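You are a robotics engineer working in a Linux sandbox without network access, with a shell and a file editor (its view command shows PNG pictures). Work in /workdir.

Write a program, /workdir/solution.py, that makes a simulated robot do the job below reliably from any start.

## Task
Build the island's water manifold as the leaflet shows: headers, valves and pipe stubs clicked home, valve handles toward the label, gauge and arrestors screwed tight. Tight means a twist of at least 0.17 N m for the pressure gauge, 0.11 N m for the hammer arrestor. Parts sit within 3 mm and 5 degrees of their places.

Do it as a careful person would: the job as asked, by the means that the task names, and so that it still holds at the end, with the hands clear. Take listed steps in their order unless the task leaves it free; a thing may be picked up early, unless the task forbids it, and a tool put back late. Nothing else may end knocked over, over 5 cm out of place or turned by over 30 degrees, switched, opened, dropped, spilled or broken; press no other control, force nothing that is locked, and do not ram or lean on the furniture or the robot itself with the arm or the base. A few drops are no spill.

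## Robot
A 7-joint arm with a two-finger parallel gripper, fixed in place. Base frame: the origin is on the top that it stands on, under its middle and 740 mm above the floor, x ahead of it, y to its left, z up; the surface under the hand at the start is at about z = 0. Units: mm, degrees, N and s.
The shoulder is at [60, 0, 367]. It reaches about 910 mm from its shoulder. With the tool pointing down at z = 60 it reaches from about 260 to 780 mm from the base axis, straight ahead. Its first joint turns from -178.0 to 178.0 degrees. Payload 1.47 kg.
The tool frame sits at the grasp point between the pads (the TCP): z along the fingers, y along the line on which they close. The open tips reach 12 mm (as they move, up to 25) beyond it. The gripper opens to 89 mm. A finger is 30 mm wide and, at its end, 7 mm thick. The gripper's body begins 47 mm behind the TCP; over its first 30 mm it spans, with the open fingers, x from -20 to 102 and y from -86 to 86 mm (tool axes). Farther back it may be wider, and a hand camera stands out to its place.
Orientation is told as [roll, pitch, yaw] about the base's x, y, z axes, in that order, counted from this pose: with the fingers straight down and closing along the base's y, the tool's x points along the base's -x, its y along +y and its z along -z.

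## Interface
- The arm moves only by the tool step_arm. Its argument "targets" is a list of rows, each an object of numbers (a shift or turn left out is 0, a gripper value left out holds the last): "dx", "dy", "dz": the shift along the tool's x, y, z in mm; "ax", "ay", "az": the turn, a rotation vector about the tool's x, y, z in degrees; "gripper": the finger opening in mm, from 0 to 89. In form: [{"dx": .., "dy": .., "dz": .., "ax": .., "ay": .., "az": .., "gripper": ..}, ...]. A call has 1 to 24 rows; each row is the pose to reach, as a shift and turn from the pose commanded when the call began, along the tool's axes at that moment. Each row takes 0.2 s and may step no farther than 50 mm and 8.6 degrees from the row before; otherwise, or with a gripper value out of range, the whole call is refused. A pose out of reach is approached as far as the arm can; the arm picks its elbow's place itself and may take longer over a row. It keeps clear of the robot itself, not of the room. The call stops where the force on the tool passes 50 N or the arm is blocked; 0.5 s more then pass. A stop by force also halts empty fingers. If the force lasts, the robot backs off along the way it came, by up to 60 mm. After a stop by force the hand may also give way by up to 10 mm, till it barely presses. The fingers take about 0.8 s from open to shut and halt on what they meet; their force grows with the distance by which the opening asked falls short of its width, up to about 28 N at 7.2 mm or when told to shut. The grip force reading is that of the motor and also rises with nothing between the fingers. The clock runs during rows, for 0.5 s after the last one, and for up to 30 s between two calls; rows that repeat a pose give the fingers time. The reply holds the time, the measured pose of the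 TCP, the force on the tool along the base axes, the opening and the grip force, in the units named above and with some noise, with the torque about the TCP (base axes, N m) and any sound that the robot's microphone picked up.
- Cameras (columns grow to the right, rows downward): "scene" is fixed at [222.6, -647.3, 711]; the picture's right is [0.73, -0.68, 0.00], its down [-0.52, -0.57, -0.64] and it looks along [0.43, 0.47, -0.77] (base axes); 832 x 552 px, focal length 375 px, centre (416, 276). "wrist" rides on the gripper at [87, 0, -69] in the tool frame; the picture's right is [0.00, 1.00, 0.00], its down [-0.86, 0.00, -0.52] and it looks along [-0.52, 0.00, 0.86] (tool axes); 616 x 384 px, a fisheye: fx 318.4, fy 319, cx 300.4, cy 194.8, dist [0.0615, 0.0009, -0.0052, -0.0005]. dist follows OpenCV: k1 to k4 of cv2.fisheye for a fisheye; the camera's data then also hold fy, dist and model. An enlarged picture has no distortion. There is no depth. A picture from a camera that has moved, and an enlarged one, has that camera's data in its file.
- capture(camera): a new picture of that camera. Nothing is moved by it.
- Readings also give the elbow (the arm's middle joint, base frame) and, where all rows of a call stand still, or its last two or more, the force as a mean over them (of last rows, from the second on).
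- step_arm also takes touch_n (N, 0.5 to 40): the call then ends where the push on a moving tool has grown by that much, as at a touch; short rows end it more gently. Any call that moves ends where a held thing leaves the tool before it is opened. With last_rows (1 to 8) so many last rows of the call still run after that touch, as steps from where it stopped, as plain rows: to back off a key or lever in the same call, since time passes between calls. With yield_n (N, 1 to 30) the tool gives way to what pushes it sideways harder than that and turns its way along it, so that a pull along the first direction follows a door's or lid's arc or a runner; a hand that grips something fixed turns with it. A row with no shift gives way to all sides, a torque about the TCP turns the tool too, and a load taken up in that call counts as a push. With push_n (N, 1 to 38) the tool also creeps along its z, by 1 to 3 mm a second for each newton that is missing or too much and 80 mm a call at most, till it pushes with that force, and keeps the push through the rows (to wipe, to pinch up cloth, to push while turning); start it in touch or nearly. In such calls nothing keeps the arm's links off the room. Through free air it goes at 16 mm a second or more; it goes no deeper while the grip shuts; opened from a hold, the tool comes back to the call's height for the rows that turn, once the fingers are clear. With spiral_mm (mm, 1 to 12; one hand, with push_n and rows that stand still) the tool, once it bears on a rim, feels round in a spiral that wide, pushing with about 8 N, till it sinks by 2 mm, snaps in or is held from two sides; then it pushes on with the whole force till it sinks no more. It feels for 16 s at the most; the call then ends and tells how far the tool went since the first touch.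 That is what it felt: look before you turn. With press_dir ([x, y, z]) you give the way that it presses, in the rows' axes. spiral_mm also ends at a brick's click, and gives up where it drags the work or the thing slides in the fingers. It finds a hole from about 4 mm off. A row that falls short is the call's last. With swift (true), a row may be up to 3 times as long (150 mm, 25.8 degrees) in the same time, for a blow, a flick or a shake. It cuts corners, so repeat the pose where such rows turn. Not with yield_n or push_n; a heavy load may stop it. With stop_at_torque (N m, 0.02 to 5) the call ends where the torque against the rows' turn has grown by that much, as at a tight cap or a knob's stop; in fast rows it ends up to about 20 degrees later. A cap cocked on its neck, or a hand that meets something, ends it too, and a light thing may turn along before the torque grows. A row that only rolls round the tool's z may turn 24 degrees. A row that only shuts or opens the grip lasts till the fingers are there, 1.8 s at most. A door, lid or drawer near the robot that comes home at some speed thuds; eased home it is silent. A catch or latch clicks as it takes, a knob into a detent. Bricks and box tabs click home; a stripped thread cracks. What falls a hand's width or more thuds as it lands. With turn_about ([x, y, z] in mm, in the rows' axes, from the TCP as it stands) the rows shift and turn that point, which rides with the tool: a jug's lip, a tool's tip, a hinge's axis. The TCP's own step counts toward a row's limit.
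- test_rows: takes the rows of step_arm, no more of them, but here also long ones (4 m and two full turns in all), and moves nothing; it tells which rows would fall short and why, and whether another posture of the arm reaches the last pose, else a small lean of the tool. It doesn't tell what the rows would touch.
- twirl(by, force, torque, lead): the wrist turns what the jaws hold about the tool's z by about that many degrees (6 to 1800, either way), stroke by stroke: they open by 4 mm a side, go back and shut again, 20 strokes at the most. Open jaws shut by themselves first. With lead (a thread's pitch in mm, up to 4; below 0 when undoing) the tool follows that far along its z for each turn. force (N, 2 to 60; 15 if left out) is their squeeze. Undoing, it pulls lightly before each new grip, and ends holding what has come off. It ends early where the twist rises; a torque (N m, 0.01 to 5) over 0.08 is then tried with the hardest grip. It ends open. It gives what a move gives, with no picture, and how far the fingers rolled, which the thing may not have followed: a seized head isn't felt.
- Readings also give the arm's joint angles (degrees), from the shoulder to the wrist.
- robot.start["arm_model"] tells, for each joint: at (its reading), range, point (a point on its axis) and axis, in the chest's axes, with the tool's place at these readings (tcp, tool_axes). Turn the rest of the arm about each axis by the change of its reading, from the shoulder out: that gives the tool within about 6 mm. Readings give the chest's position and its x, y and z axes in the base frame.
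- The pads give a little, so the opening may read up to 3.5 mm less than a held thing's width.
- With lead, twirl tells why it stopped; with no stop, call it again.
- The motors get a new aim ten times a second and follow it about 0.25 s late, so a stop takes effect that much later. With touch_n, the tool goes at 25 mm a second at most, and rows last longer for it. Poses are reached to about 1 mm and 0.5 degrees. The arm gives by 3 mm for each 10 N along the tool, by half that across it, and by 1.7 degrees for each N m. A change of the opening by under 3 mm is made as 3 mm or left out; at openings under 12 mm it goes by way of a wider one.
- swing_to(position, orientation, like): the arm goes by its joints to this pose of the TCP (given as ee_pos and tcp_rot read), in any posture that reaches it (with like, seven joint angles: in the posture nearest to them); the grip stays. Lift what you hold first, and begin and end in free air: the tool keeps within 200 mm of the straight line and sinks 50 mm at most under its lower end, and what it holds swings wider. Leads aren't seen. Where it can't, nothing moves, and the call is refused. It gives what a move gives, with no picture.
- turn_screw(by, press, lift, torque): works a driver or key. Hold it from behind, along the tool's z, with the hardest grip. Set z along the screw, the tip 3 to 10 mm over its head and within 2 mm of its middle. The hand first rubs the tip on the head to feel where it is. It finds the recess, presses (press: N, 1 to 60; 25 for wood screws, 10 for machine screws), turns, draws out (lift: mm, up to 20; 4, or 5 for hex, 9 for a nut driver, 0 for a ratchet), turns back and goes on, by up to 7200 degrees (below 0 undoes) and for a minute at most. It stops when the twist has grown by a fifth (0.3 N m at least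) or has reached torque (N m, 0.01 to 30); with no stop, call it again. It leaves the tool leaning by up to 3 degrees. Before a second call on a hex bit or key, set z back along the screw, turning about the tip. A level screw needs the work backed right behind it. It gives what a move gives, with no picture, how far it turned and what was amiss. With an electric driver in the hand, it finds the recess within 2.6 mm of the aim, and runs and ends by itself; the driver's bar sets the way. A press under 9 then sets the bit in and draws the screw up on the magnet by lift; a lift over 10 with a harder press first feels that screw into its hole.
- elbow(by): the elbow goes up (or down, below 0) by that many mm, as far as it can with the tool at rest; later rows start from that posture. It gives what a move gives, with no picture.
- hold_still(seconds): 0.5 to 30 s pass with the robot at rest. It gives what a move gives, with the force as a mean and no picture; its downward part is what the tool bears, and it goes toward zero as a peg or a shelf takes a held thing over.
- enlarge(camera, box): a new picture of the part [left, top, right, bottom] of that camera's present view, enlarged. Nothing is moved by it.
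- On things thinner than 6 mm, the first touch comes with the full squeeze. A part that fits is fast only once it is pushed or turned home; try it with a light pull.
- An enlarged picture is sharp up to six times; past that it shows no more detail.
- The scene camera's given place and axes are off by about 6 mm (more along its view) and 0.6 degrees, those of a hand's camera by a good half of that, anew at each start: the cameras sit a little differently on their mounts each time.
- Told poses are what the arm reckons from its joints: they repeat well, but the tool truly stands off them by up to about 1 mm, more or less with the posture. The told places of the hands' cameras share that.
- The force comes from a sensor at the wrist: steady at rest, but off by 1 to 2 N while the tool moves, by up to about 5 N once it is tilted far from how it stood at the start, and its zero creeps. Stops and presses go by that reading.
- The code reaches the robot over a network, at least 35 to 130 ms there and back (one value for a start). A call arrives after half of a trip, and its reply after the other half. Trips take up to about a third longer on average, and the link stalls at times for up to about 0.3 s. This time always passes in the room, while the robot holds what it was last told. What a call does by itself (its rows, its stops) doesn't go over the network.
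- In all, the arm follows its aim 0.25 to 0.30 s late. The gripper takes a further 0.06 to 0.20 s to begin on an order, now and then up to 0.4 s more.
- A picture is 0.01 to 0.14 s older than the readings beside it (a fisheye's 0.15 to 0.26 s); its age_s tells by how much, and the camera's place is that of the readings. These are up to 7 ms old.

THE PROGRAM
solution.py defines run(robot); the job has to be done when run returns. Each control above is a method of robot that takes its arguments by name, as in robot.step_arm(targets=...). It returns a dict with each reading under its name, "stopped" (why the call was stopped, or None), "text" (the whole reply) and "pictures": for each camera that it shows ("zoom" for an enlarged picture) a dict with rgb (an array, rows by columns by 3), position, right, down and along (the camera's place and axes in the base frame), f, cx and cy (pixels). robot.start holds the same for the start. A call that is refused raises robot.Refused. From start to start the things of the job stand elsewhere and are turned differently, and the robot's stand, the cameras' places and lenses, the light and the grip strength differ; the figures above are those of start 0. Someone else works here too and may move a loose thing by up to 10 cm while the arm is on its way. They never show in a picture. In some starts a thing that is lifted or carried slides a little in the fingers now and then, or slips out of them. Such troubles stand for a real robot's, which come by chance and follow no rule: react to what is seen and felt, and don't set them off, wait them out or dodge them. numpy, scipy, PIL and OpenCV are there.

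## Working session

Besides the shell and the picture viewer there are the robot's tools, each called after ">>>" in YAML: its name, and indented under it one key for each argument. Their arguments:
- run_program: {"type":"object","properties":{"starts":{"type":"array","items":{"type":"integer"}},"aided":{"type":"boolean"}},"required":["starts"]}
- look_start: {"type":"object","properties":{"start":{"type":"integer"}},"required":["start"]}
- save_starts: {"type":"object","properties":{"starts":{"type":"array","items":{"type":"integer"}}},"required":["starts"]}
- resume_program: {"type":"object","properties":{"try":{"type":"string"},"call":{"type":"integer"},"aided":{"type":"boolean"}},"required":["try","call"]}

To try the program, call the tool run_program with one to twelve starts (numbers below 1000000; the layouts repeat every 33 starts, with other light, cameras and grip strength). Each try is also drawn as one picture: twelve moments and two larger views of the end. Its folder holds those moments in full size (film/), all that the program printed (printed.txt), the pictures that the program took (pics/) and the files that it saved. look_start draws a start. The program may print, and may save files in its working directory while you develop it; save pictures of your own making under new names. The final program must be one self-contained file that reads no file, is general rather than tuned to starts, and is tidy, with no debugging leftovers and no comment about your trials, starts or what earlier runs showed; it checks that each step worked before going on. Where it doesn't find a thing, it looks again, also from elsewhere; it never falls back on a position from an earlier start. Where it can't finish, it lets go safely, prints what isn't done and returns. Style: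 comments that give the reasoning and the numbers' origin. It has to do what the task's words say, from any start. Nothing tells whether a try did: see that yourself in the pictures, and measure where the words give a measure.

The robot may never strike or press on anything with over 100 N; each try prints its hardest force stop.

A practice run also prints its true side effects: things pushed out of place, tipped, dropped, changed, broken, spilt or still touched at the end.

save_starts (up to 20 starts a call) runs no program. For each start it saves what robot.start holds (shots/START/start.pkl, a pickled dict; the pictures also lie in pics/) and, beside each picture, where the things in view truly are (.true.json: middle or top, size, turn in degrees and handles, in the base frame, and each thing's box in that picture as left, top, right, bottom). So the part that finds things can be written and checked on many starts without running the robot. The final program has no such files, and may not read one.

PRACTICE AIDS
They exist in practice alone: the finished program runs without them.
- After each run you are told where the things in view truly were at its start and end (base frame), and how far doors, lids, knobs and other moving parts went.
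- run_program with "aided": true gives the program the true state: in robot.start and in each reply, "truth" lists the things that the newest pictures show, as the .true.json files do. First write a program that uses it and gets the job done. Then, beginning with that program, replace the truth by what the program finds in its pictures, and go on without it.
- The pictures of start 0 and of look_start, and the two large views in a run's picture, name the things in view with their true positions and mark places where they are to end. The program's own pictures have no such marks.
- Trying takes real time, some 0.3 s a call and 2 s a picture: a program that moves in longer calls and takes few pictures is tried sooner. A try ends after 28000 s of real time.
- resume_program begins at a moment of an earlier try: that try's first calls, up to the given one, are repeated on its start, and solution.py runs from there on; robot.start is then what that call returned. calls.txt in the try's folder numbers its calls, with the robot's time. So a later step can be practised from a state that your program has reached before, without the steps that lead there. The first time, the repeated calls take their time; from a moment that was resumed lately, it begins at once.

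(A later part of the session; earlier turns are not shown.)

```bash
            thing.pose = seat.pose @ turn(Z, spin)
            note("  spin", spin)  #DBG
            if abs(spin) < 2:
                return
            _, angle = self.grip_for_turning(thing, spin)
            arm.grip(0)
            start = arm.tool
            self.turn_tool(angle, 8, stop_at_torque=0.3)
            thing.pose = thing.pose @ turn(-Z, rotation_vector(inverse(start) @ arm.tool)[2])
            arm.grip(arm.width + 10)
            arm.shift(Z * 45, 8, touch_n=12)
            seen = thing.pose if abs(spin - angle) > 10 else self.measure(thing)
            if seen is None:
                break
        raise Setback(f"the handle of a {thing.kind} does not come round to the label")

    def make_fast(self, seat):
        """Checks that the part is in its seat, and clicks it home or screws it tight."""
        thing, name = seat.part, seat.kind.name
        if name not in TWISTS and not thing.clicked:
            tops = ([(x - HEADER_MIDDLE[thing.kind.colour], 0, 18.5) for x in CLIPS[thing.kind.colour]]
                    if name == "header" else [Z * thing.kind.corners[:, 2].max()])
            thing.clicked = all([self.press(thing, carry(thing.pose, top)) for top in tops])
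        seen = self.measure(thing)
        if seen is None or np.linalg.norm((seen - thing.pose)[:3, 3]) > 6:
            seat.part, thing.built = None, False
            self.forget(thing)
            raise Setback(f"the {thing.kind} has not stayed in its seat")
        if name in TWISTS:
            self.tighten(thing)
        elif not thing.clicked:
            raise Setback(f"the {thing.kind} does not click home")
        elif name == "valve":
            self.aim_handle(seat, seen)
        elif name == "header":
            # The clips fix all but its place along them.
            thing.pose = seat.pose @ pose(X * carry(inverse(seat.pose), seen[:3, 3])[0])
        seat.done = True

    # ----- the whole -----

    def advance(self, seats):
        """Does the next thing toward filling one of these seats."""
        seat = next((seat for seat in seats if seat.part), None)
        thing = None
        try:
            if seat is None:
                seat = seats[0]
                self.restock(KINDS if self.traces else [seat.kind for seat in seats if not self.loose(seat.kind)])
                seat, thing = self.easiest(seats)
                if not self.fetch(seat, thing):
                    seat.setbacks += 0.5
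                    return
                self.insert(seat)
            self.make_fast(seat)
            note("DONE", seat.kind, "t", _N[0], "cpu", time.process_time())  #DBG
        except (Setback, self.arm.robot.Refused) as setback:
            note("SETBACK", seat.kind, setback, "t", _N[0])  #DBG
            seat.setbacks += 1
            seat.trouble = setback
            if thing:
                thing.mishaps += 1
            self.recover()

    def build(self, steps):
        for queues in steps:
            while True:
                waiting = [[seat for seat in queue if not seat.done and seat.setbacks < 8
                            and (not isinstance(seat.base, Seat) or seat.base.done)] for queue in queues]
                seats = [queue[0] for queue in waiting if queue]
                if not seats:
                    break
                pickle.dump(self.snapshot(steps), open(f"state_{_N[0]:.1f}.pkl", "wb"))  #DBG
                self.advance(seats)

    def snapshot(self, steps):  #DBG
        seats = [s for qs in steps for q in qs for s in q]  #DBG
        return dict(mount=self.arm.mount, grey=self.arm.grey, traces=self.traces, things=[(KINDS.index(t.kind), t.pose, t.built, t.clicked) for t in self.things],  #DBG
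                    seats=[(s.part and self.things.index(s.part), s.done) for s in seats])  #DBG


def run(robot):
    try:  #DBG
        job = Job(robot)
        job.survey()
        steps = leaflet_steps(job.things[0])
        job.build(steps)
        left = [seat for queues in steps for queue in queues for seat in queue if not seat.done]
        print("not done:", [str(seat.kind) for seat in left])
    except Exception:  #DBG
        note(traceback.format_exc())  #DBG
        print(traceback.format_exc()[-300:])  #DBG
E
python3 - <<'E'
p='/workdir/src/35_search.py'
s=open(p).read()
s=s.replace('''        self.kind, self.pose, self.built = kind, T, built
''','''        self.kind, self.pose, self.built = kind, T, built
        self.clicked, self.mishaps = False, 0
''')
open(p,'w').write(s)
p='/workdir/src/80_job.py'
s=open(p).read()
s=s.replace("pairs[sum(seat.setbacks for seat in seats) % len(pairs)]","min(pairs, key=lambda pair: pair[1].mishaps)")
open(p,'w').write(s)
p='/workdir/src/50_planning.py'
s=open(p).read()
s=s.replace('''                onward = self.transfer(kind, T, goals, first=True)
''','''                onward = self.transfer(kind, T, goals, first=True) if goals else None
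''')
open(p,'w').write(s)
E
cat > dev/build.py <<'E'
import sys,glob
src=''.join(open(f).read() for f in sorted(glob.glob('/workdir/src/*.py')))
if 'final' in sys.argv: src=''.join(l for l in src.splitlines(True) if '#DBG' not in l)
open('/workdir/solution.py','w').write(src); compile(src,'s','exec'); print(len(src.splitlines()),'lines')
E
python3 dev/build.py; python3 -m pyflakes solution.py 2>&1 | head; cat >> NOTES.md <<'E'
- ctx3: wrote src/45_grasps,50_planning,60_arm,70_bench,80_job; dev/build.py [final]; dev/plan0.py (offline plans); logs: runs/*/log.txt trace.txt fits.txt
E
```

```text
2135 lines
python3.13: No module named pyflakes
```

```bash
cd /workdir && ls src dev runs | head -80 && wc -l src/*.py
```

```text
dev:
base0.py
build.py
cal0.py
core0.py
det.py
exp.sh
fix0.npy
fix0b.npy
kin0.py
lib.py
mont.py
plan0.py
py
rig.py
vis0.py

runs:
002_start1
004_start0
005_start0
006_start0
007_start100
007_start101
007_start102
007_start103
007_start106
007_start108
007_start109
007_start111
007_start116
007_start119
007_start120
007_start121
008_start0
009_start0
010_start0
011_start0
012_start0
013_start0
014_start0
015_start0
016_start0
017_start0
018_start0
019_start0
020_start0
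021_start0
022_start0
023_start0
024_start0
025_start0
026_start0
027_start0
028_start0
029_start0

src:
05_debug.py
10_geometry.py
20_models.py
30_vision.py
35_search.py
40_kinematics.py
45_grasps.py
50_planning.py
60_arm.py
70_bench.py
80_job.py
    17 src/05_debug.py
   140 src/10_geometry.py
   171 src/20_models.py
   287 src/30_vision.py
   264 src/35_search.py
   106 src/40_kinematics.py
    84 src/45_grasps.py
   286 src/50_planning.py
   112 src/60_arm.py
   304 src/70_bench.py
   364 src/80_job.py
  2135 total
```

```bash
cd /workdir && cat src/00*.py src/05_debug.py src/10_geometry.py src/20_models.py
```

```text
import numpy as np, pickle, time, traceback  #DBG
_LOG = {}  #DBG
np.set_printoptions(precision=1, suppress=True, linewidth=200)  #DBG
def note(*a, to="log.txt"):  #DBG
    if to not in _LOG: _LOG[to] = open(to, "w")  #DBG
    print(*[f"{x:.2f}" if isinstance(x, float) else str(x) for x in a], file=_LOG[to], flush=True)  #DBG
_N = [0]  #DBG
def trace(arm, control, k, r):  #DBG
    if "truth" in r and r["truth"]: _LOG["truth"] = r["truth"]  #DBG
    o = {a: b for a, b in k.items() if a not in ("targets", "position", "orientation", "like", "seconds", "press_dir")}  #DBG
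    x = {a: str(b)[:110] for a, b in r.items() if b and (a in ("stopped", "heard") or a.startswith("out of"))}  #DBG
    note(r["t"], control, len(k.get("targets", "")) or "", o or "", arm.tool[:3, 3], "F", arm.force, "M", (arm.torque * 100).round(), "w", arm.width, "q", arm.joints.round().astype(int), x or "", to="trace.txt")  #DBG
    if x: note("   !", r["t"], control, o or "", x)  #DBG
    if "spiral_mm" in k: note("   spiral:", r["text"][:300].replace("\n", " | "))  #DBG
    _N[0] = r["t"]  #DBG
def off(A, B):  #DBG
    return f"d={B[:3, 3] - A[:3, 3]} r={rotation_vector(B @ inverse(A))}"  #DBG
import functools
import itertools

import cv2
import numpy as np
from scipy.ndimage import distance_transform_edt, map_coordinates
from scipy.spatial import ConvexHull, cKDTree
from scipy.spatial.transform import Rotation

# ---------------------------------------------------------------------------------------------
# Poses (4 x 4 matrices; mm and degrees)
# ---------------------------------------------------------------------------------------------

X, Y, Z = np.eye(3)


def unit(v):
    v = np.asarray(v, float)
    return v / (np.linalg.norm(v, axis=-1, keepdims=True) + 1e-12)


def heading(degrees):
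    """The level unit vector at this azimuth."""
    return np.array([np.cos(np.radians(degrees)), np.sin(np.radians(degrees)), 0.0])


def azimuth(v):
    return np.degrees(np.arctan2(v[1], v[0]))


def angle_between(a, b):
    return np.degrees(np.arccos(np.clip(unit(a) @ unit(b), -1, 1)))


def pose(position=(0, 0, 0), rotation=np.eye(3)):
    T = np.eye(4)
    T[:3, :3], T[:3, 3] = rotation, position
    return T


def turn(axis, degrees, about=(0, 0, 0)):
    """The turn about a line through a point."""
    R = Rotation.from_rotvec(np.asarray(axis, float) * np.radians(degrees)).as_matrix()
    return pose(about - R @ about, R)


def frame(position, z, x):
    """The pose with this z axis, and its x axis as near to x as can be."""
    z = unit(z)
    x = unit(np.asarray(x, float) - z * (z @ x))
    return pose(position, np.column_stack([x, np.cross(z, x), z]))


def inverse(T):
    return pose(-T[:3, :3].T @ T[:3, 3], T[:3, :3].T)


def carry(T, points):
    return np.asarray(points, float) @ T[:3, :3].T + T[:3, 3]


def shifted(T, by):
    return pose(by) @ T


def rotation_vector(T):
    return Rotation.from_matrix(T[:3, :3]).as_rotvec(degrees=True)


def blend(A, B, share):
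    """The pose that lies this share of the straight way from A to B."""
    step = inverse(A) @ B
    part = Rotation.from_rotvec(rotation_vector(step) * share, degrees=True).as_matrix()
    return A @ pose(step[:3, 3] * share, part)


def ramp(value, zero, one):
    """Rises from 0 to 1 as value goes from zero to one."""
    return np.clip((value - zero) / (one - zero), 0, 1)


class Solid:
    """A convex piece of a thing, in one colour."""

    def __init__(self, colour, corners):
        self.colour = colour
        self.corners = np.asarray(corners, float)
        self.planes = np.unique(ConvexHull(self.corners).equations.round(4), axis=0)
        self.middle = (self.corners.min(0) + self.corners.max(0)) / 2
        self.radius = np.linalg.norm(self.corners - self.middle, axis=1).max()

    def outside(self, points):
        """How far each point lies outside the piece (a little too low off its edges)."""
        return (points @ self.planes[:, :3].T + self.planes[:, 3]).max(1)

    def surface(self, spacing):
        """Points all over the piece, about this far apart."""
        axes = [np.linspace(low, high, int((high - low) / spacing) + 2)
                for low, high in zip(self.corners.min(0), self.corners.max(0))]
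        points = np.stack(np.meshgrid(*axes), -1).reshape(-1, 3)
        points = points[np.abs(self.outside(points)) < spacing / 2]
        for _ in range(2):
            gaps = points @ self.planes[:, :3].T + self.planes[:, 3]
            points = points - gaps.max(1)[:, None] * self.planes[gaps.argmax(1), :3]
        return points

    def distance(self, origins, directions):
        """How far each ray goes till it enters the piece; inf where it misses."""
        origins, directions = np.broadcast_arrays(origins, directions)
        found = np.full(len(origins), np.inf)
        near = np.linalg.norm(np.cross(self.middle - origins, directions), axis=1) < self.radius
        slope = directions[near] @ self.planes[:, :3].T
        slope[np.abs(slope) < 1e-9] = 1e-9
        reach = -(origins[near] @ self.planes[:, :3].T + self.planes[:, 3]) / slope
        enter = np.where(slope < 0, reach, -np.inf).max(1)
        leave = np.where(slope > 0, reach, np.inf).min(1)
        found[near] = np.where((enter < leave) & (enter > 0), enter, np.inf)
        return found


def lathe(colour, profile, origin=(0, 0, 0), axis=Z, sides=24):
    """A turned piece from (height, radius) pairs."""
    a = np.arange(sides) * 2 * np.pi / sides
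    rings = [np.column_stack([r * np.cos(a), r * np.sin(a), np.full(sides, h)]) for h, r in profile]
    return Solid(colour, carry(frame(origin, axis, np.roll(axis, 1)), np.vstack(rings)))


def box(colour, xs, ys, zs):
    return Solid(colour, list(itertools.product(xs, ys, zs)))


def first_hit(bodies, origins, directions):
    """For each ray: the distance to the nearest piece of (solids, pose) pairs, and its number, or -1."""
    distances = [np.full(len(np.broadcast_arrays(origins, directions)[0]), np.inf)]
    for solids, T in bodies:
        own_origins, own_directions = carry(inverse(T), origins), directions @ T[:3, :3]
        distances += [solid.distance(own_origins, own_directions) for solid in solids]
    distances = np.array(distances)
    return distances.min(0), distances.argmin(0) - 1


# ---------------------------------------------------------------------------------------------
# The shapes of the things, measured from close pictures (mm)
# ---------------------------------------------------------------------------------------------

# Board frame: origin in the middle of its top, x along the headers toward their caps, y away from
# the ISLAND WATER label. The leaflet has the cold (blue) header next to that label, both brass
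# inlets at the COLD and HOT tags, and the gauge on the cold header's outer port.
BOARD_TOP = 18
ROW = {"blue": -40.4, "red": 60.1}
CLIPS = {"blue": (-88, 96), "red": (-14, 96)}
PORTS = {"blue": (-123, -53), "red": (-52.6,)}
SPIGOTS = {"blue": (4.8, 64.8, 124.8), "red": (64.8, 124.8)}
HEADER_MIDDLE = {"blue": -6, "red": 31}
HEADER_LENGTH = {"blue": 308, "red": 236}
CLIP_FLOOR = 3
TUBE_HEIGHT = 21  # of a header's axis over the foot of its collars
PORT_TOP, SPIGOT_TOP = 30, 41  # over that axis


def board_shape():
    solids = [box("wood", (-180, 180), (-108, 108), (-BOARD_TOP, 0)),
              box("white", (-75.3, 75.5), (-104, -79.8), (0, 0.3)),
              box("blue", (-138.3, -93), (-101.9, -81.9), (0, 0.3)),
              box("red", (-134, -89), (50.1, 70.1), (0, 0.3))]
    wall = ((27, 0), (27, 24), (23.5, 24), (20.5, 18), (20.5, 0))
    for colour, y in ROW.items():
        for x in CLIPS[colour]:
            ends = (x - 13.4, x + 13.4)
            solids.append(box("black", ends, (y - 27, y + 27), (0, 9.5)))
            solids += [Solid("black", [(end, y + side * b, h) for end in ends for b, h in wall])
                       for side in (-1, 1)]
    return solids


def header_shape(colour):
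    """Origin on the tube's axis at half its length; x toward the cap, z along the spigots."""
    half, middle = HEADER_LENGTH[colour] / 2, HEADER_MIDDLE[colour]
    solids = [lathe("copper", [(12.6 - half, 14.2), (half - 10, 14.2)], axis=X),
              lathe("copper", [(half - 10, 15.2), (half, 15.2)], axis=X),
              lathe("brass", [(-half, 11), (12.6 - half, 11)], axis=X)]
    solids += [box(colour, (x - middle - 7.7, x - middle + 7.7), (-19.8, 19.8), (-TUBE_HEIGHT, 18.5))
               for x in CLIPS[colour]]
    solids += [lathe("brass", [(8, 11.8), (PORT_TOP, 11.8)], (x - middle, 0, 0)) for x in PORTS[colour]]
    for x in SPIGOTS[colour]:
        foot = (x - middle, 0, 0)
        solids += [lathe("copper", [(8, 11), (19, 11), (22, 8)], foot),
                   lathe("copper", [(22, 7.9), (SPIGOT_TOP - 1.5, 7.9), (SPIGOT_TOP, 7)], foot)]
    return solids


def valve_shape(colour):
    """Origin in the middle; z along the bore, x toward the handle. Its two ends are alike."""
    cuff = np.array([(8.3, 12), (9.8, 13.15), (28.8, 13.15), (30, 12.2)])
    return [lathe(colour, cuff), lathe(colour, cuff * [-1, 1]),
            lathe("brass", [(-8.3, 11.4), (0, 12.3), (8.3, 11.4)]),
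            lathe("brass", [(9, 3.9), (18.5, 3.9)], axis=X, sides=8),
            lathe(colour, [(-14, 2.6), (-12, 4.8), (12, 4.8), (14, 2.6)], (23, 0, 0), Y, sides=8)]


def stub_shape(colour):
    """Origin in the middle; z along the pipe."""
    return [lathe(colour, [(-40, 8), (40, 8)])]


def arrestor_shape():
    """Origin in the middle; the thread is at the lower end of z."""
    return [lathe("copper", [(-29, 9), (-24, 12.5), (41, 12.5), (47, 10), (49, 6)]),
            lathe("brass", [(-38, 9.6), (-29, 9.6)]),
            lathe("brass", [(-49, 5), (-47.5, 6.4), (-38, 6.4)])]


def gauge_shape():
    """Origin in the middle; the thread is at the lower end of z, the dial at the upper."""
    return [lathe("black", [(2, 25), (19.5, 25)]),
            lathe("plain", [(19.5, 25.4), (25, 25.4)]),
            lathe("white", [(25, 25.4), (25.5, 25.4)]),
            lathe("brass", [(-14.5, 9), (2, 9)]),
            lathe("brass", [(-25.5, 5), (-24, 6.4), (-14.5, 6.4)])]


def leaflet_shape():
    """Origin under the middle of the sheet's lower edge; y toward the struts behind it."""
    return [Solid("white", [(x, y + d, z) for x in (-210, 210) for y, z in ((0, 0), (146, 265))
                            for d in (0, 3)]),
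            box("white", (-210, 210), (0, 193), (0, 2)),
            Solid("plain", [(x, y, z) for x in (-130, 130) for y, z in ((6, 2), (120, 205), (190, 2))])]


class Kind:
    """A kind of thing: its shape, how many there are, and the ways in which it can rest.

    A rest is its pose on a surface at z = 0, up to a shift on that surface and a turn about z.
    """

    def __init__(self, name, colour, count, solids, tips, rare_tips=(), foot=0):
        self.name, self.colour, self.count, self.solids = name, colour, count, solids
        self.corners = np.vstack([solid.corners for solid in solids])
        self.radius = np.linalg.norm(np.ptp(self.corners, axis=0)) / 2
        self.spacing = np.clip(self.radius / 40, 3, 6)
        self.round = name in ("gauge", "arrestor", "stub")  # turning it about its z changes nothing
        self.rests = [self.resting(tip, foot) for tip in tips] + [self.resting(tip) for tip in rare_tips]
        self.usual = len(tips)
        # The rests in which it may be set down on the way.
        self.perches = [self.resting(tip) for tip in {"header": [UPRIGHT, LYING, turn(X, -90)],
                                                      "gauge": [LYING, UPRIGHT], "stub": [UPRIGHT, LYING]}.get(name, tips[:1])]

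    def __str__(self):
        return f"{self.colour} {self.name}".strip()

    def resting(self, tip, foot=0):
        return shifted(tip, Z * (foot - carry(tip, self.corners)[:, 2].min()))

    def points(self):
        return np.vstack([solid.surface(self.spacing) for solid in self.solids])


UPRIGHT, LYING = np.eye(4), turn(X, 90)
END_OVER_END = turn(X, 180)  # leaves a valve or a stub as it was
BOARD = Kind("board", "", 1, board_shape(), [UPRIGHT])
LEAFLET = Kind("leaflet", "", 1, leaflet_shape(), [UPRIGHT])
PIPE_HOLDER = Kind("pipe holder", "", 1, [box("wood", (-125, 125), (-25, 25), (0, 30))], [UPRIGHT])
GAUGE_HOLDER = Kind("gauge holder", "", 1, [box("wood", (-100, 100), (-22, 22), (0, 24))], [UPRIGHT])
# The gauge stands on its stem, lies on its dial, leans on stem and rim, or stands on its rim.
GAUGE = Kind("gauge", "", 1, gauge_shape(), [UPRIGHT, turn(X, 180)], [turn(X, 54.5), LYING])
ARRESTOR = Kind("arrestor", "", 2, arrestor_shape(), [LYING, UPRIGHT])
HEADERS, VALVES, STUBS = {}, {}, {}
for _colour, _places in SPIGOTS.items():
    HEADERS[_colour] = Kind("header", _colour, 1, header_shape(_colour), [UPRIGHT, LYING, turn(X, -90)])
    # A valve rolls till the end of its handle's bar meets the bench, 3 degrees short of level.
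    VALVES[_colour] = Kind("valve", _colour, len(_places), valve_shape(_colour),
                           [turn(Y, -3) @ LYING, UPRIGHT])
    # The floor of the holder's holes is 8 mm over the bench.
    STUBS[_colour] = Kind("stub", _colour, len(_places), stub_shape(_colour), [UPRIGHT],
                          [LYING, UPRIGHT], foot=8)
# Large things come first, since they hide, or look in part like, the small ones.
KINDS = [BOARD, LEAFLET, *HEADERS.values(), PIPE_HOLDER, GAUGE_HOLDER, *VALVES.values(),
         *STUBS.values(), ARRESTOR, GAUGE]


def fingertip(width):
    """How far the tips reach past the TCP: they ride on 55 mm links, 12 mm out when fully open."""
    return np.sqrt(55 ** 2 - (width / 2 - 9) ** 2) - 30


@functools.cache
def finger_shapes(width):
    """Both fingers and their links in the tool frame, at this opening."""
    inner, tip = width / 2, fingertip(width)
    swing = np.arcsin((inner - 9) / 55) + np.radians(25.5)
    knuckle = (35 + 57 * np.sin(swing), -91 + 57 * np.cos(swing))
    profiles = [[(inner, tip), (inner + 7, tip), (inner + 7, tip - 8), (inner, tip - 8)],
                [(inner, tip - 8), (inner + 11, tip - 8), (inner + 14, tip - 40), (inner, tip - 40)],
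                [(inner + 2, tip - 40), (inner + 17, tip - 37), (inner + 33, tip - 56), knuckle,
                 (knuckle[0], knuckle[1] - 12), (42, -98), (12, -76)]]
    return [Solid("plain", [(x, side * y, z) for x in (-15, 15) for y, z in profile])
            for profile in profiles for side in (-1, 1)]


# The gripper's body, its flange with the cable's plug, the box on its back, the camera on its arm.
HAND_BODY = [Solid("plain", [(sx * x, sy * y, z) for sx in (-1, 1) for sy in (-1, 1)
                             for x, y, z in ((22, 40, -47), (30, 51, -80), (37, 51, -150))]),
             box("plain", (-42, 42), (-58, 42), (-190, -150)),
             box("plain", (-56, -30), (-30, 30), (-122, -78)),
             Solid("plain", [(x, y, z) for y in (-24, 24) for x, z in (
                 (66, -78), (103, -55), (119, -82), (82, -106), (30, -160), (30, -135))])]
# The robot's own stand: plate, post under it, column and the pole at its back.
PLATE = box("plain", (-137, 137.5), (-131.5, 215.5), (68, 103))
STAND = [PLATE, lathe("plain", [(0, 92), (68, 92)]), lathe("plain", [(103, 66), (440, 66)], (60, 0, 0)),
         lathe("plain", [(103, 36), (900, 36)], (-100, 170, 0))]cat: 'src/00*.py': No such file or directory
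```

```bash
cd /workdir && cat src/30_vision.py
```

```text
# ---------------------------------------------------------------------------------------------
# Seeing
# ---------------------------------------------------------------------------------------------

MATERIALS = ["blue", "red", "copper", "brass", "wood", "white", "black"]


def colour_share(colour, rgb):
    """How much (0 to 1) white-balanced pixels look like this material.

    Measured hues: red -5 to 8, copper 12 to 26, brass 33 to 46, blue near 215. Wood shares the
    hue of brass, but its saturation stays under 0.5; the bench's stays under 0.2.
    """
    hsv = cv2.cvtColor(np.float32(rgb).reshape(1, -1, 3), cv2.COLOR_RGB2HSV).reshape(rgb.shape)
    hue, saturation, value = (hsv[..., 0] + 60) % 360 - 60, hsv[..., 1], hsv[..., 2]
    hues, saturations = {
        "blue": ((185, 200, 235, 250), (0.17, 0.35, 1.1, 1.2)),
        "red": ((-30, -15, 7, 12), (0.22, 0.42, 1.1, 1.2)),
        "copper": ((7, 12, 26, 31), (0.30, 0.50, 1.1, 1.2)),
        "brass": ((25, 31, 52, 62), (0.46, 0.58, 1.1, 1.2)),
        "wood": ((22, 28, 42, 52), (0.17, 0.27, 0.52, 0.62)),
        "grey": ((-99, -98, 398, 399), (-1, -0.9, 0.17, 0.28)),
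    }[colour]
    return (ramp(hue, *hues[:2]) * ramp(hue, hues[3], hues[2])
            * ramp(saturation, *saturations[:2]) * ramp(saturation, saturations[3], saturations[2])
            * ramp(value, 12, 30))


def edge_share(colour, inside, outside):
    """How much (0 to 1) a pair of colours looks like the rim of a piece of this material."""
    light_in, light_out = inside.mean(-1) + 4, outside.mean(-1) + 4
    if colour == "black":
        return ramp(light_in / light_out, 0.93, 0.7) * ramp(np.ptp(inside, axis=-1), 40, 22)
    if colour == "white":
        paler = ramp(inside.min(-1) / (outside.min(-1) + 4), 1.05, 1.3)
        return paler * colour_share("grey", inside)
    own, other = colour_share(colour, inside), colour_share(colour, outside)
    if colour in ("copper", "brass"):
        # Glare on metal is no rim, but metal in glare against a darker ground is one.
        other = np.maximum(other, ramp(light_out / light_in, 1.15, 1.5) * ramp(light_out, 170, 215))
        own = np.maximum(own, 0.5 * ramp(light_in, 205, 235))
    return np.clip(own - other, 0, 1)


class View:
    """A picture of the wrist camera, with its place corrected by the calibration."""

    def __init__(self, picture, tool, mount, grey, hiders):
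        axes = np.column_stack([picture["right"], picture["down"], picture["along"]])
        self.told = pose(picture["position"], Rotation.from_matrix(axes).as_matrix())
        self.picture, self.tool = picture, tool
        self.correct(mount)
        self.focal = np.array([picture["f"], picture.get("fy", picture["f"])])
        self.centre = np.array([picture["cx"], picture["cy"]]) - 0.5  # pixels count from a corner
        self.bend = picture.get("dist")
        self.rgb = np.float32(picture["rgb"] / grey)
        self.smooth = cv2.GaussianBlur(self.rgb, (0, 0), 0.8)
        self.size = np.array(self.rgb.shape[1::-1])
        self.hiders = list(hiders)  # (solids, pose) of the fingers and what else is in the way

    def correct(self, mount):
        """mount takes the camera from its told place to its true one, in the tool's frame."""
        self.pose = self.tool @ mount @ inverse(self.tool) @ self.told

    @property
    def eye(self):
        return self.pose[:3, 3]

    def bent(self, angle):
        """OpenCV's fisheye model: the factor by which it stretches an angle off the axis."""
        return np.polyval(np.r_[self.bend[::-1], 1], angle * angle)

    def pixels(self, points):
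        own = (np.asarray(points, float) - self.eye) @ self.pose[:3, :3]
        if self.bend is None:
            return own[..., :2] / np.maximum(own[..., 2:], 1) * self.focal + self.centre
        off = np.hypot(own[..., 0], own[..., 1]) + 1e-9
        angle = np.minimum(np.arctan2(off, own[..., 2]), 1.5)
        return own[..., :2] * (angle * self.bent(angle) / off)[..., None] * self.focal + self.centre

    def rays(self, pixels):
        flat = (np.asarray(pixels, float) - self.centre) / self.focal
        if self.bend is not None:
            off = np.linalg.norm(flat, axis=-1) + 1e-9
            angle = off
            for _ in range(6):
                angle = off / self.bent(angle)
            flat = flat * (np.tan(angle) / off)[..., None]
        return unit(np.concatenate([flat, np.ones_like(flat[..., :1])], -1)) @ self.pose[:3, :3].T

    def on_level(self, pixels, height):
        rays = self.rays(pixels)
        return self.eye + rays * ((height - self.eye[2]) / np.minimum(rays[..., 2:], -0.01))

    def shows(self, pixels, margin=3):
        return ((pixels >= margin) & (pixels < self.size - 1 - margin)).all(-1)

    def covered(self, bodies):
        """The pixels that these (solids, pose) pairs take up, found on a coarser grid."""
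        columns, rows = (np.arange(1, size, 3) for size in self.size)
        rays = self.rays(np.stack(np.meshgrid(columns, rows), -1).reshape(-1, 2))
        hit = first_hit(bodies, self.eye, rays)[1].reshape(len(rows), -1) >= 0
        return cv2.resize(np.uint8(hit), tuple(self.size), interpolation=cv2.INTER_NEAREST) > 0

    def maps(self):
        """For each material, how much each pixel shows it; NaN where the view is blocked.

        White and black count against their surroundings: by a factor of 1.35 and 1.6 in full.
        """
        maps = np.array([colour_share(material, self.smooth) for material in MATERIALS[:-2]]
                        + [np.log(self.smooth.min(-1) + 4) / np.log(1.35),
                           -np.log(self.smooth.max(-1) + 4) / np.log(1.6)], np.float32)
        maps[-2] = cv2.morphologyEx(maps[-2], cv2.MORPH_CLOSE, np.ones((5, 5)))  # bridges print
        maps[:, self.covered(self.hiders)] = maps[:, [0, -1]] = maps[:, :, [0, -1]] = np.nan
        return maps

    def unexplained(self):
        """The pixels in which a thing may yet be found: within reach, not seen at too flat a slant."""
        ground = self.on_level(np.moveaxis(np.indices(self.size[::-1])[::-1], 0, -1), 0)
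        return (np.isfinite(self.maps[0]) & (np.linalg.norm(ground - self.eye, axis=-1) < 1.7 * self.eye[2])
                & (np.linalg.norm(ground[..., :2], axis=-1) < 1100) & (ground[..., 0] > -150))

    def strike_out(self, things):
        """Takes the colours of these things out of the search. Things may lie on wood, though."""
        wood = [([solid for solid in thing.kind.solids if solid.colour == "wood"], thing.pose) for thing in things]
        rest = [([solid for solid in thing.kind.solids if solid.colour != "wood"], thing.pose) for thing in things]
        taken = self.covered(rest)
        self.maps[:-2, taken] *= 0
        self.maps[MATERIALS.index("wood"), self.covered(wood)] *= 0
        self.unexplained[taken] = False

    def colours(self, pixels):
        at = [pixels[..., 1], pixels[..., 0]]
        return np.stack([map_coordinates(self.smooth[..., c], at, order=1, mode="nearest")
                         for c in range(3)], -1)


class Outline:
    """The points of a thing's outline that a view should show, and where it does show them."""

    def __init__(self, view, solids, T, others=()):
        self.view = view
        bodies = [(solids, T)] + list(others) + view.hiders
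        palette = np.array([solid.colour for group, _ in bodies for solid in group] + [""])
        to_camera = inverse(view.pose) @ T
        spacing = max(1.5, np.sqrt(sum(solid.radius for solid in solids)) / 7)
        points, tangents, owners = [np.zeros((0, 3))], [np.zeros((0, 3))], [np.zeros(0, int)]
        for number, solid in enumerate(solids):
            own = carry(to_camera, solid.corners)
            if solid.colour == "plain" or own[:, 2].min() < 10:
                continue
            rim = solid.corners[cv2.convexHull(np.float32(own[:, :2] / own[:, 2:]),
                                               returnPoints=False)[:, 0]]
            sides = np.roll(rim, -1, 0) - rim
            ends = np.cumsum(np.linalg.norm(sides, axis=1))
            at = np.arange(spacing / 2, ends[-1], spacing)
            side = np.searchsorted(ends, at)
            points.append(rim[side] + sides[side] - unit(sides[side]) * (ends[side] - at)[:, None])
            tangents.append(unit(sides[side]))
            owners.append(np.full(len(at), number))
        points, tangents, owners = map(np.concatenate, (points, tangents, owners))
        world = carry(T, points)
        pixels = view.pixels(world)
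        along = view.pixels(world + 0.2 * tangents @ T[:3, :3].T) - pixels
        normals = unit(along[:, ::-1] * [1, -1])
        depth = np.linalg.norm(world - view.eye, axis=1)
        scale = view.focal[0] / depth  # pixels per mm
        nudge = normals * np.maximum(0.7 * scale, 1.0)[:, None]
        _, inner = first_hit(bodies, view.eye, view.rays(pixels - nudge))
        beyond, outer = first_hit(bodies, view.eye, view.rays(pixels + nudge))
        # An edge that runs along the line of sight is short in the picture, and counts less.
        weights = np.linalg.norm(along, axis=1) / (0.2 * scale)
        keep = ((inner == owners) & (beyond > depth - 1.5) & (palette[outer] != palette[owners])
                & view.shows(pixels) & (weights > 0.2))
        self.points, self.normals, self.scale = points[keep], normals[keep], scale[keep]
        self.weights, self.palette, self.expected = weights[keep], palette[owners[keep]], pixels[keep]
        self.found, self.strength = self.expected, np.zeros(keep.sum())

    def search(self, reach):
        """Looks across the outline, this many mm each way, for the rim of each piece."""
        if not len(self.points):
            return self
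        half = max(3.0, reach * np.median(self.scale))
        step = max(0.5, half / 24)
        offsets = np.arange(-np.ceil(half / step), np.ceil(half / step) + 1) * step
        gap = int(np.ceil(max(1.5, 0.35 * np.median(self.scale)) / step))
        wide = np.arange(-len(offsets) // 2 + 1 - gap, len(offsets) // 2 + 1 + gap) * step
        line = self.view.colours(self.expected[:, None] + wide[:, None] * self.normals[:, None])
        inside, outside = line[:, :-2 * gap], line[:, 2 * gap:]
        share = np.zeros(inside.shape[:2])
        for colour in set(self.palette):
            rows = self.palette == colour
            share[rows] = edge_share(colour, inside[rows], outside[rows])
        slope = np.linalg.norm(np.gradient(line, axis=1), axis=2)[:, gap:-gap]
        merit = share * np.sqrt(slope) * np.exp(-0.5 * (offsets / half) ** 2)
        rows, best = np.arange(len(line)), merit.argmax(1)
        # The materials tell which rim it is; the steepest change of colour tells just where.
        window = np.clip(best[:, None] + np.arange(-gap, gap + 1), 0, len(offsets) - 1)
        steep = slope[rows[:, None], window]
        steep = np.maximum(steep - 0.6 * steep.max(1, keepdims=True), 1e-9)
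        offset = (offsets[window] * steep).sum(1) / steep.sum(1)
        self.found = self.expected + offset[:, None] * self.normals
        self.strength = ramp(share[rows, best], 0.1, 0.5) * self.view.shows(self.found)
        return self

    def misfit(self, T):
        """How far (mm) each point of the outline lies from the rim that was found."""
        off = self.view.pixels(carry(T, self.points)) - self.found
        return (off * self.normals).sum(1) / self.scale

    def trust(self, T, tolerance):
        tolerance = np.maximum(tolerance, 0.5 / self.scale)
        return self.weights * self.strength / (1 + (self.misfit(T) / tolerance) ** 2)


def refine(outlines, place, doubts, tolerance, start):
    """Gauss-Newton on the numbers that place(numbers) turns into a pose; doubts are their priors."""
    def misfits(numbers):
        T = place(numbers)
        return np.concatenate([outline.misfit(T) for outline in outlines])

    numbers = start.copy()
    for _ in range(3):
        slopes = np.column_stack([misfits(numbers + 0.01 * e) for e in np.eye(len(numbers))])
        now, T = misfits(numbers), place(numbers)
        slopes = (slopes - now[:, None]) / 0.01
        # Neighbouring points err together, so each is worth only a part of a measurement.
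        trust = 0.5 * np.concatenate([outline.trust(T, tolerance) for outline in outlines])
        prior = 1 / np.asarray(doubts, float) ** 2
        numbers -= np.linalg.solve(slopes.T @ (slopes * trust[:, None]) + np.diag(prior),
                                   slopes.T @ (now * trust) + prior * numbers)
    return numbers


def support(outlines, T):
    """The share of the outline along which the pictures show a rim."""
    total = sum(outline.weights.sum() for outline in outlines)
    met = sum((outline.weights * outline.strength
               * (np.abs(outline.misfit(T)) < np.maximum(0.8, 1.3 / outline.scale))).sum()
              for outline in outlines)
    return met / total if total > 12 else 0.0


def converge(views, solids, place, doubts, reach, others):
    """Seeks the rims in ever narrower bands and refines. Returns the numbers and their support."""
    numbers = np.zeros(len(doubts))
    for band in [reach] + [r for r in reach * 0.6 ** np.arange(8) if r > 1.5] + [1.5]:
        T = place(numbers)
        outlines = [Outline(view, solids, T, others).search(band) for view in views]
        numbers = refine(outlines, place, doubts, band / 4, numbers)
    return numbers, support(outlines, place(numbers))


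def fit(views, solids, T, freedoms, reach, others=()):
    """Moves a model till its outline lies on the pictures' rims. Returns its pose and support.

    A freedom is (axis, point, doubt): a shift along the axis if point is None, else a turn.
    """
    def place(numbers):
        moved = T
        for (axis, point, _), number in zip(freedoms, numbers):
            moved = (pose(axis * number) if point is None else turn(axis, number, point)) @ moved
        return moved

    numbers, met = converge(views, solids, place, [doubt for _, _, doubt in freedoms], reach, others)
    return place(numbers), met


def calibrate(views, T, others):
    """Fits the board and the camera's true seat together. Returns both, and their support.

    The seat is off by some 3.5 mm and 0.35 degrees; the bench is level and near z = 0.
    """
    def mount(numbers):
        return pose(numbers[:3], Rotation.from_rotvec(numbers[3:6], degrees=True).as_matrix())

    def place(numbers):
        for view in views:
            view.correct(mount(numbers))
        return pose(numbers[6:9]) @ turn(Z, numbers[9], T[:3, 3]) @ T

    T = frame((*T[:2, 3], BOARD_TOP), Z, T[:3, 0])
    numbers, met = converge(views, BOARD.solids, place, [3.5] * 3 + [0.35] * 3 + [10, 10, 0.3, 3], 8, others)
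    return place(numbers), mount(numbers), met
```

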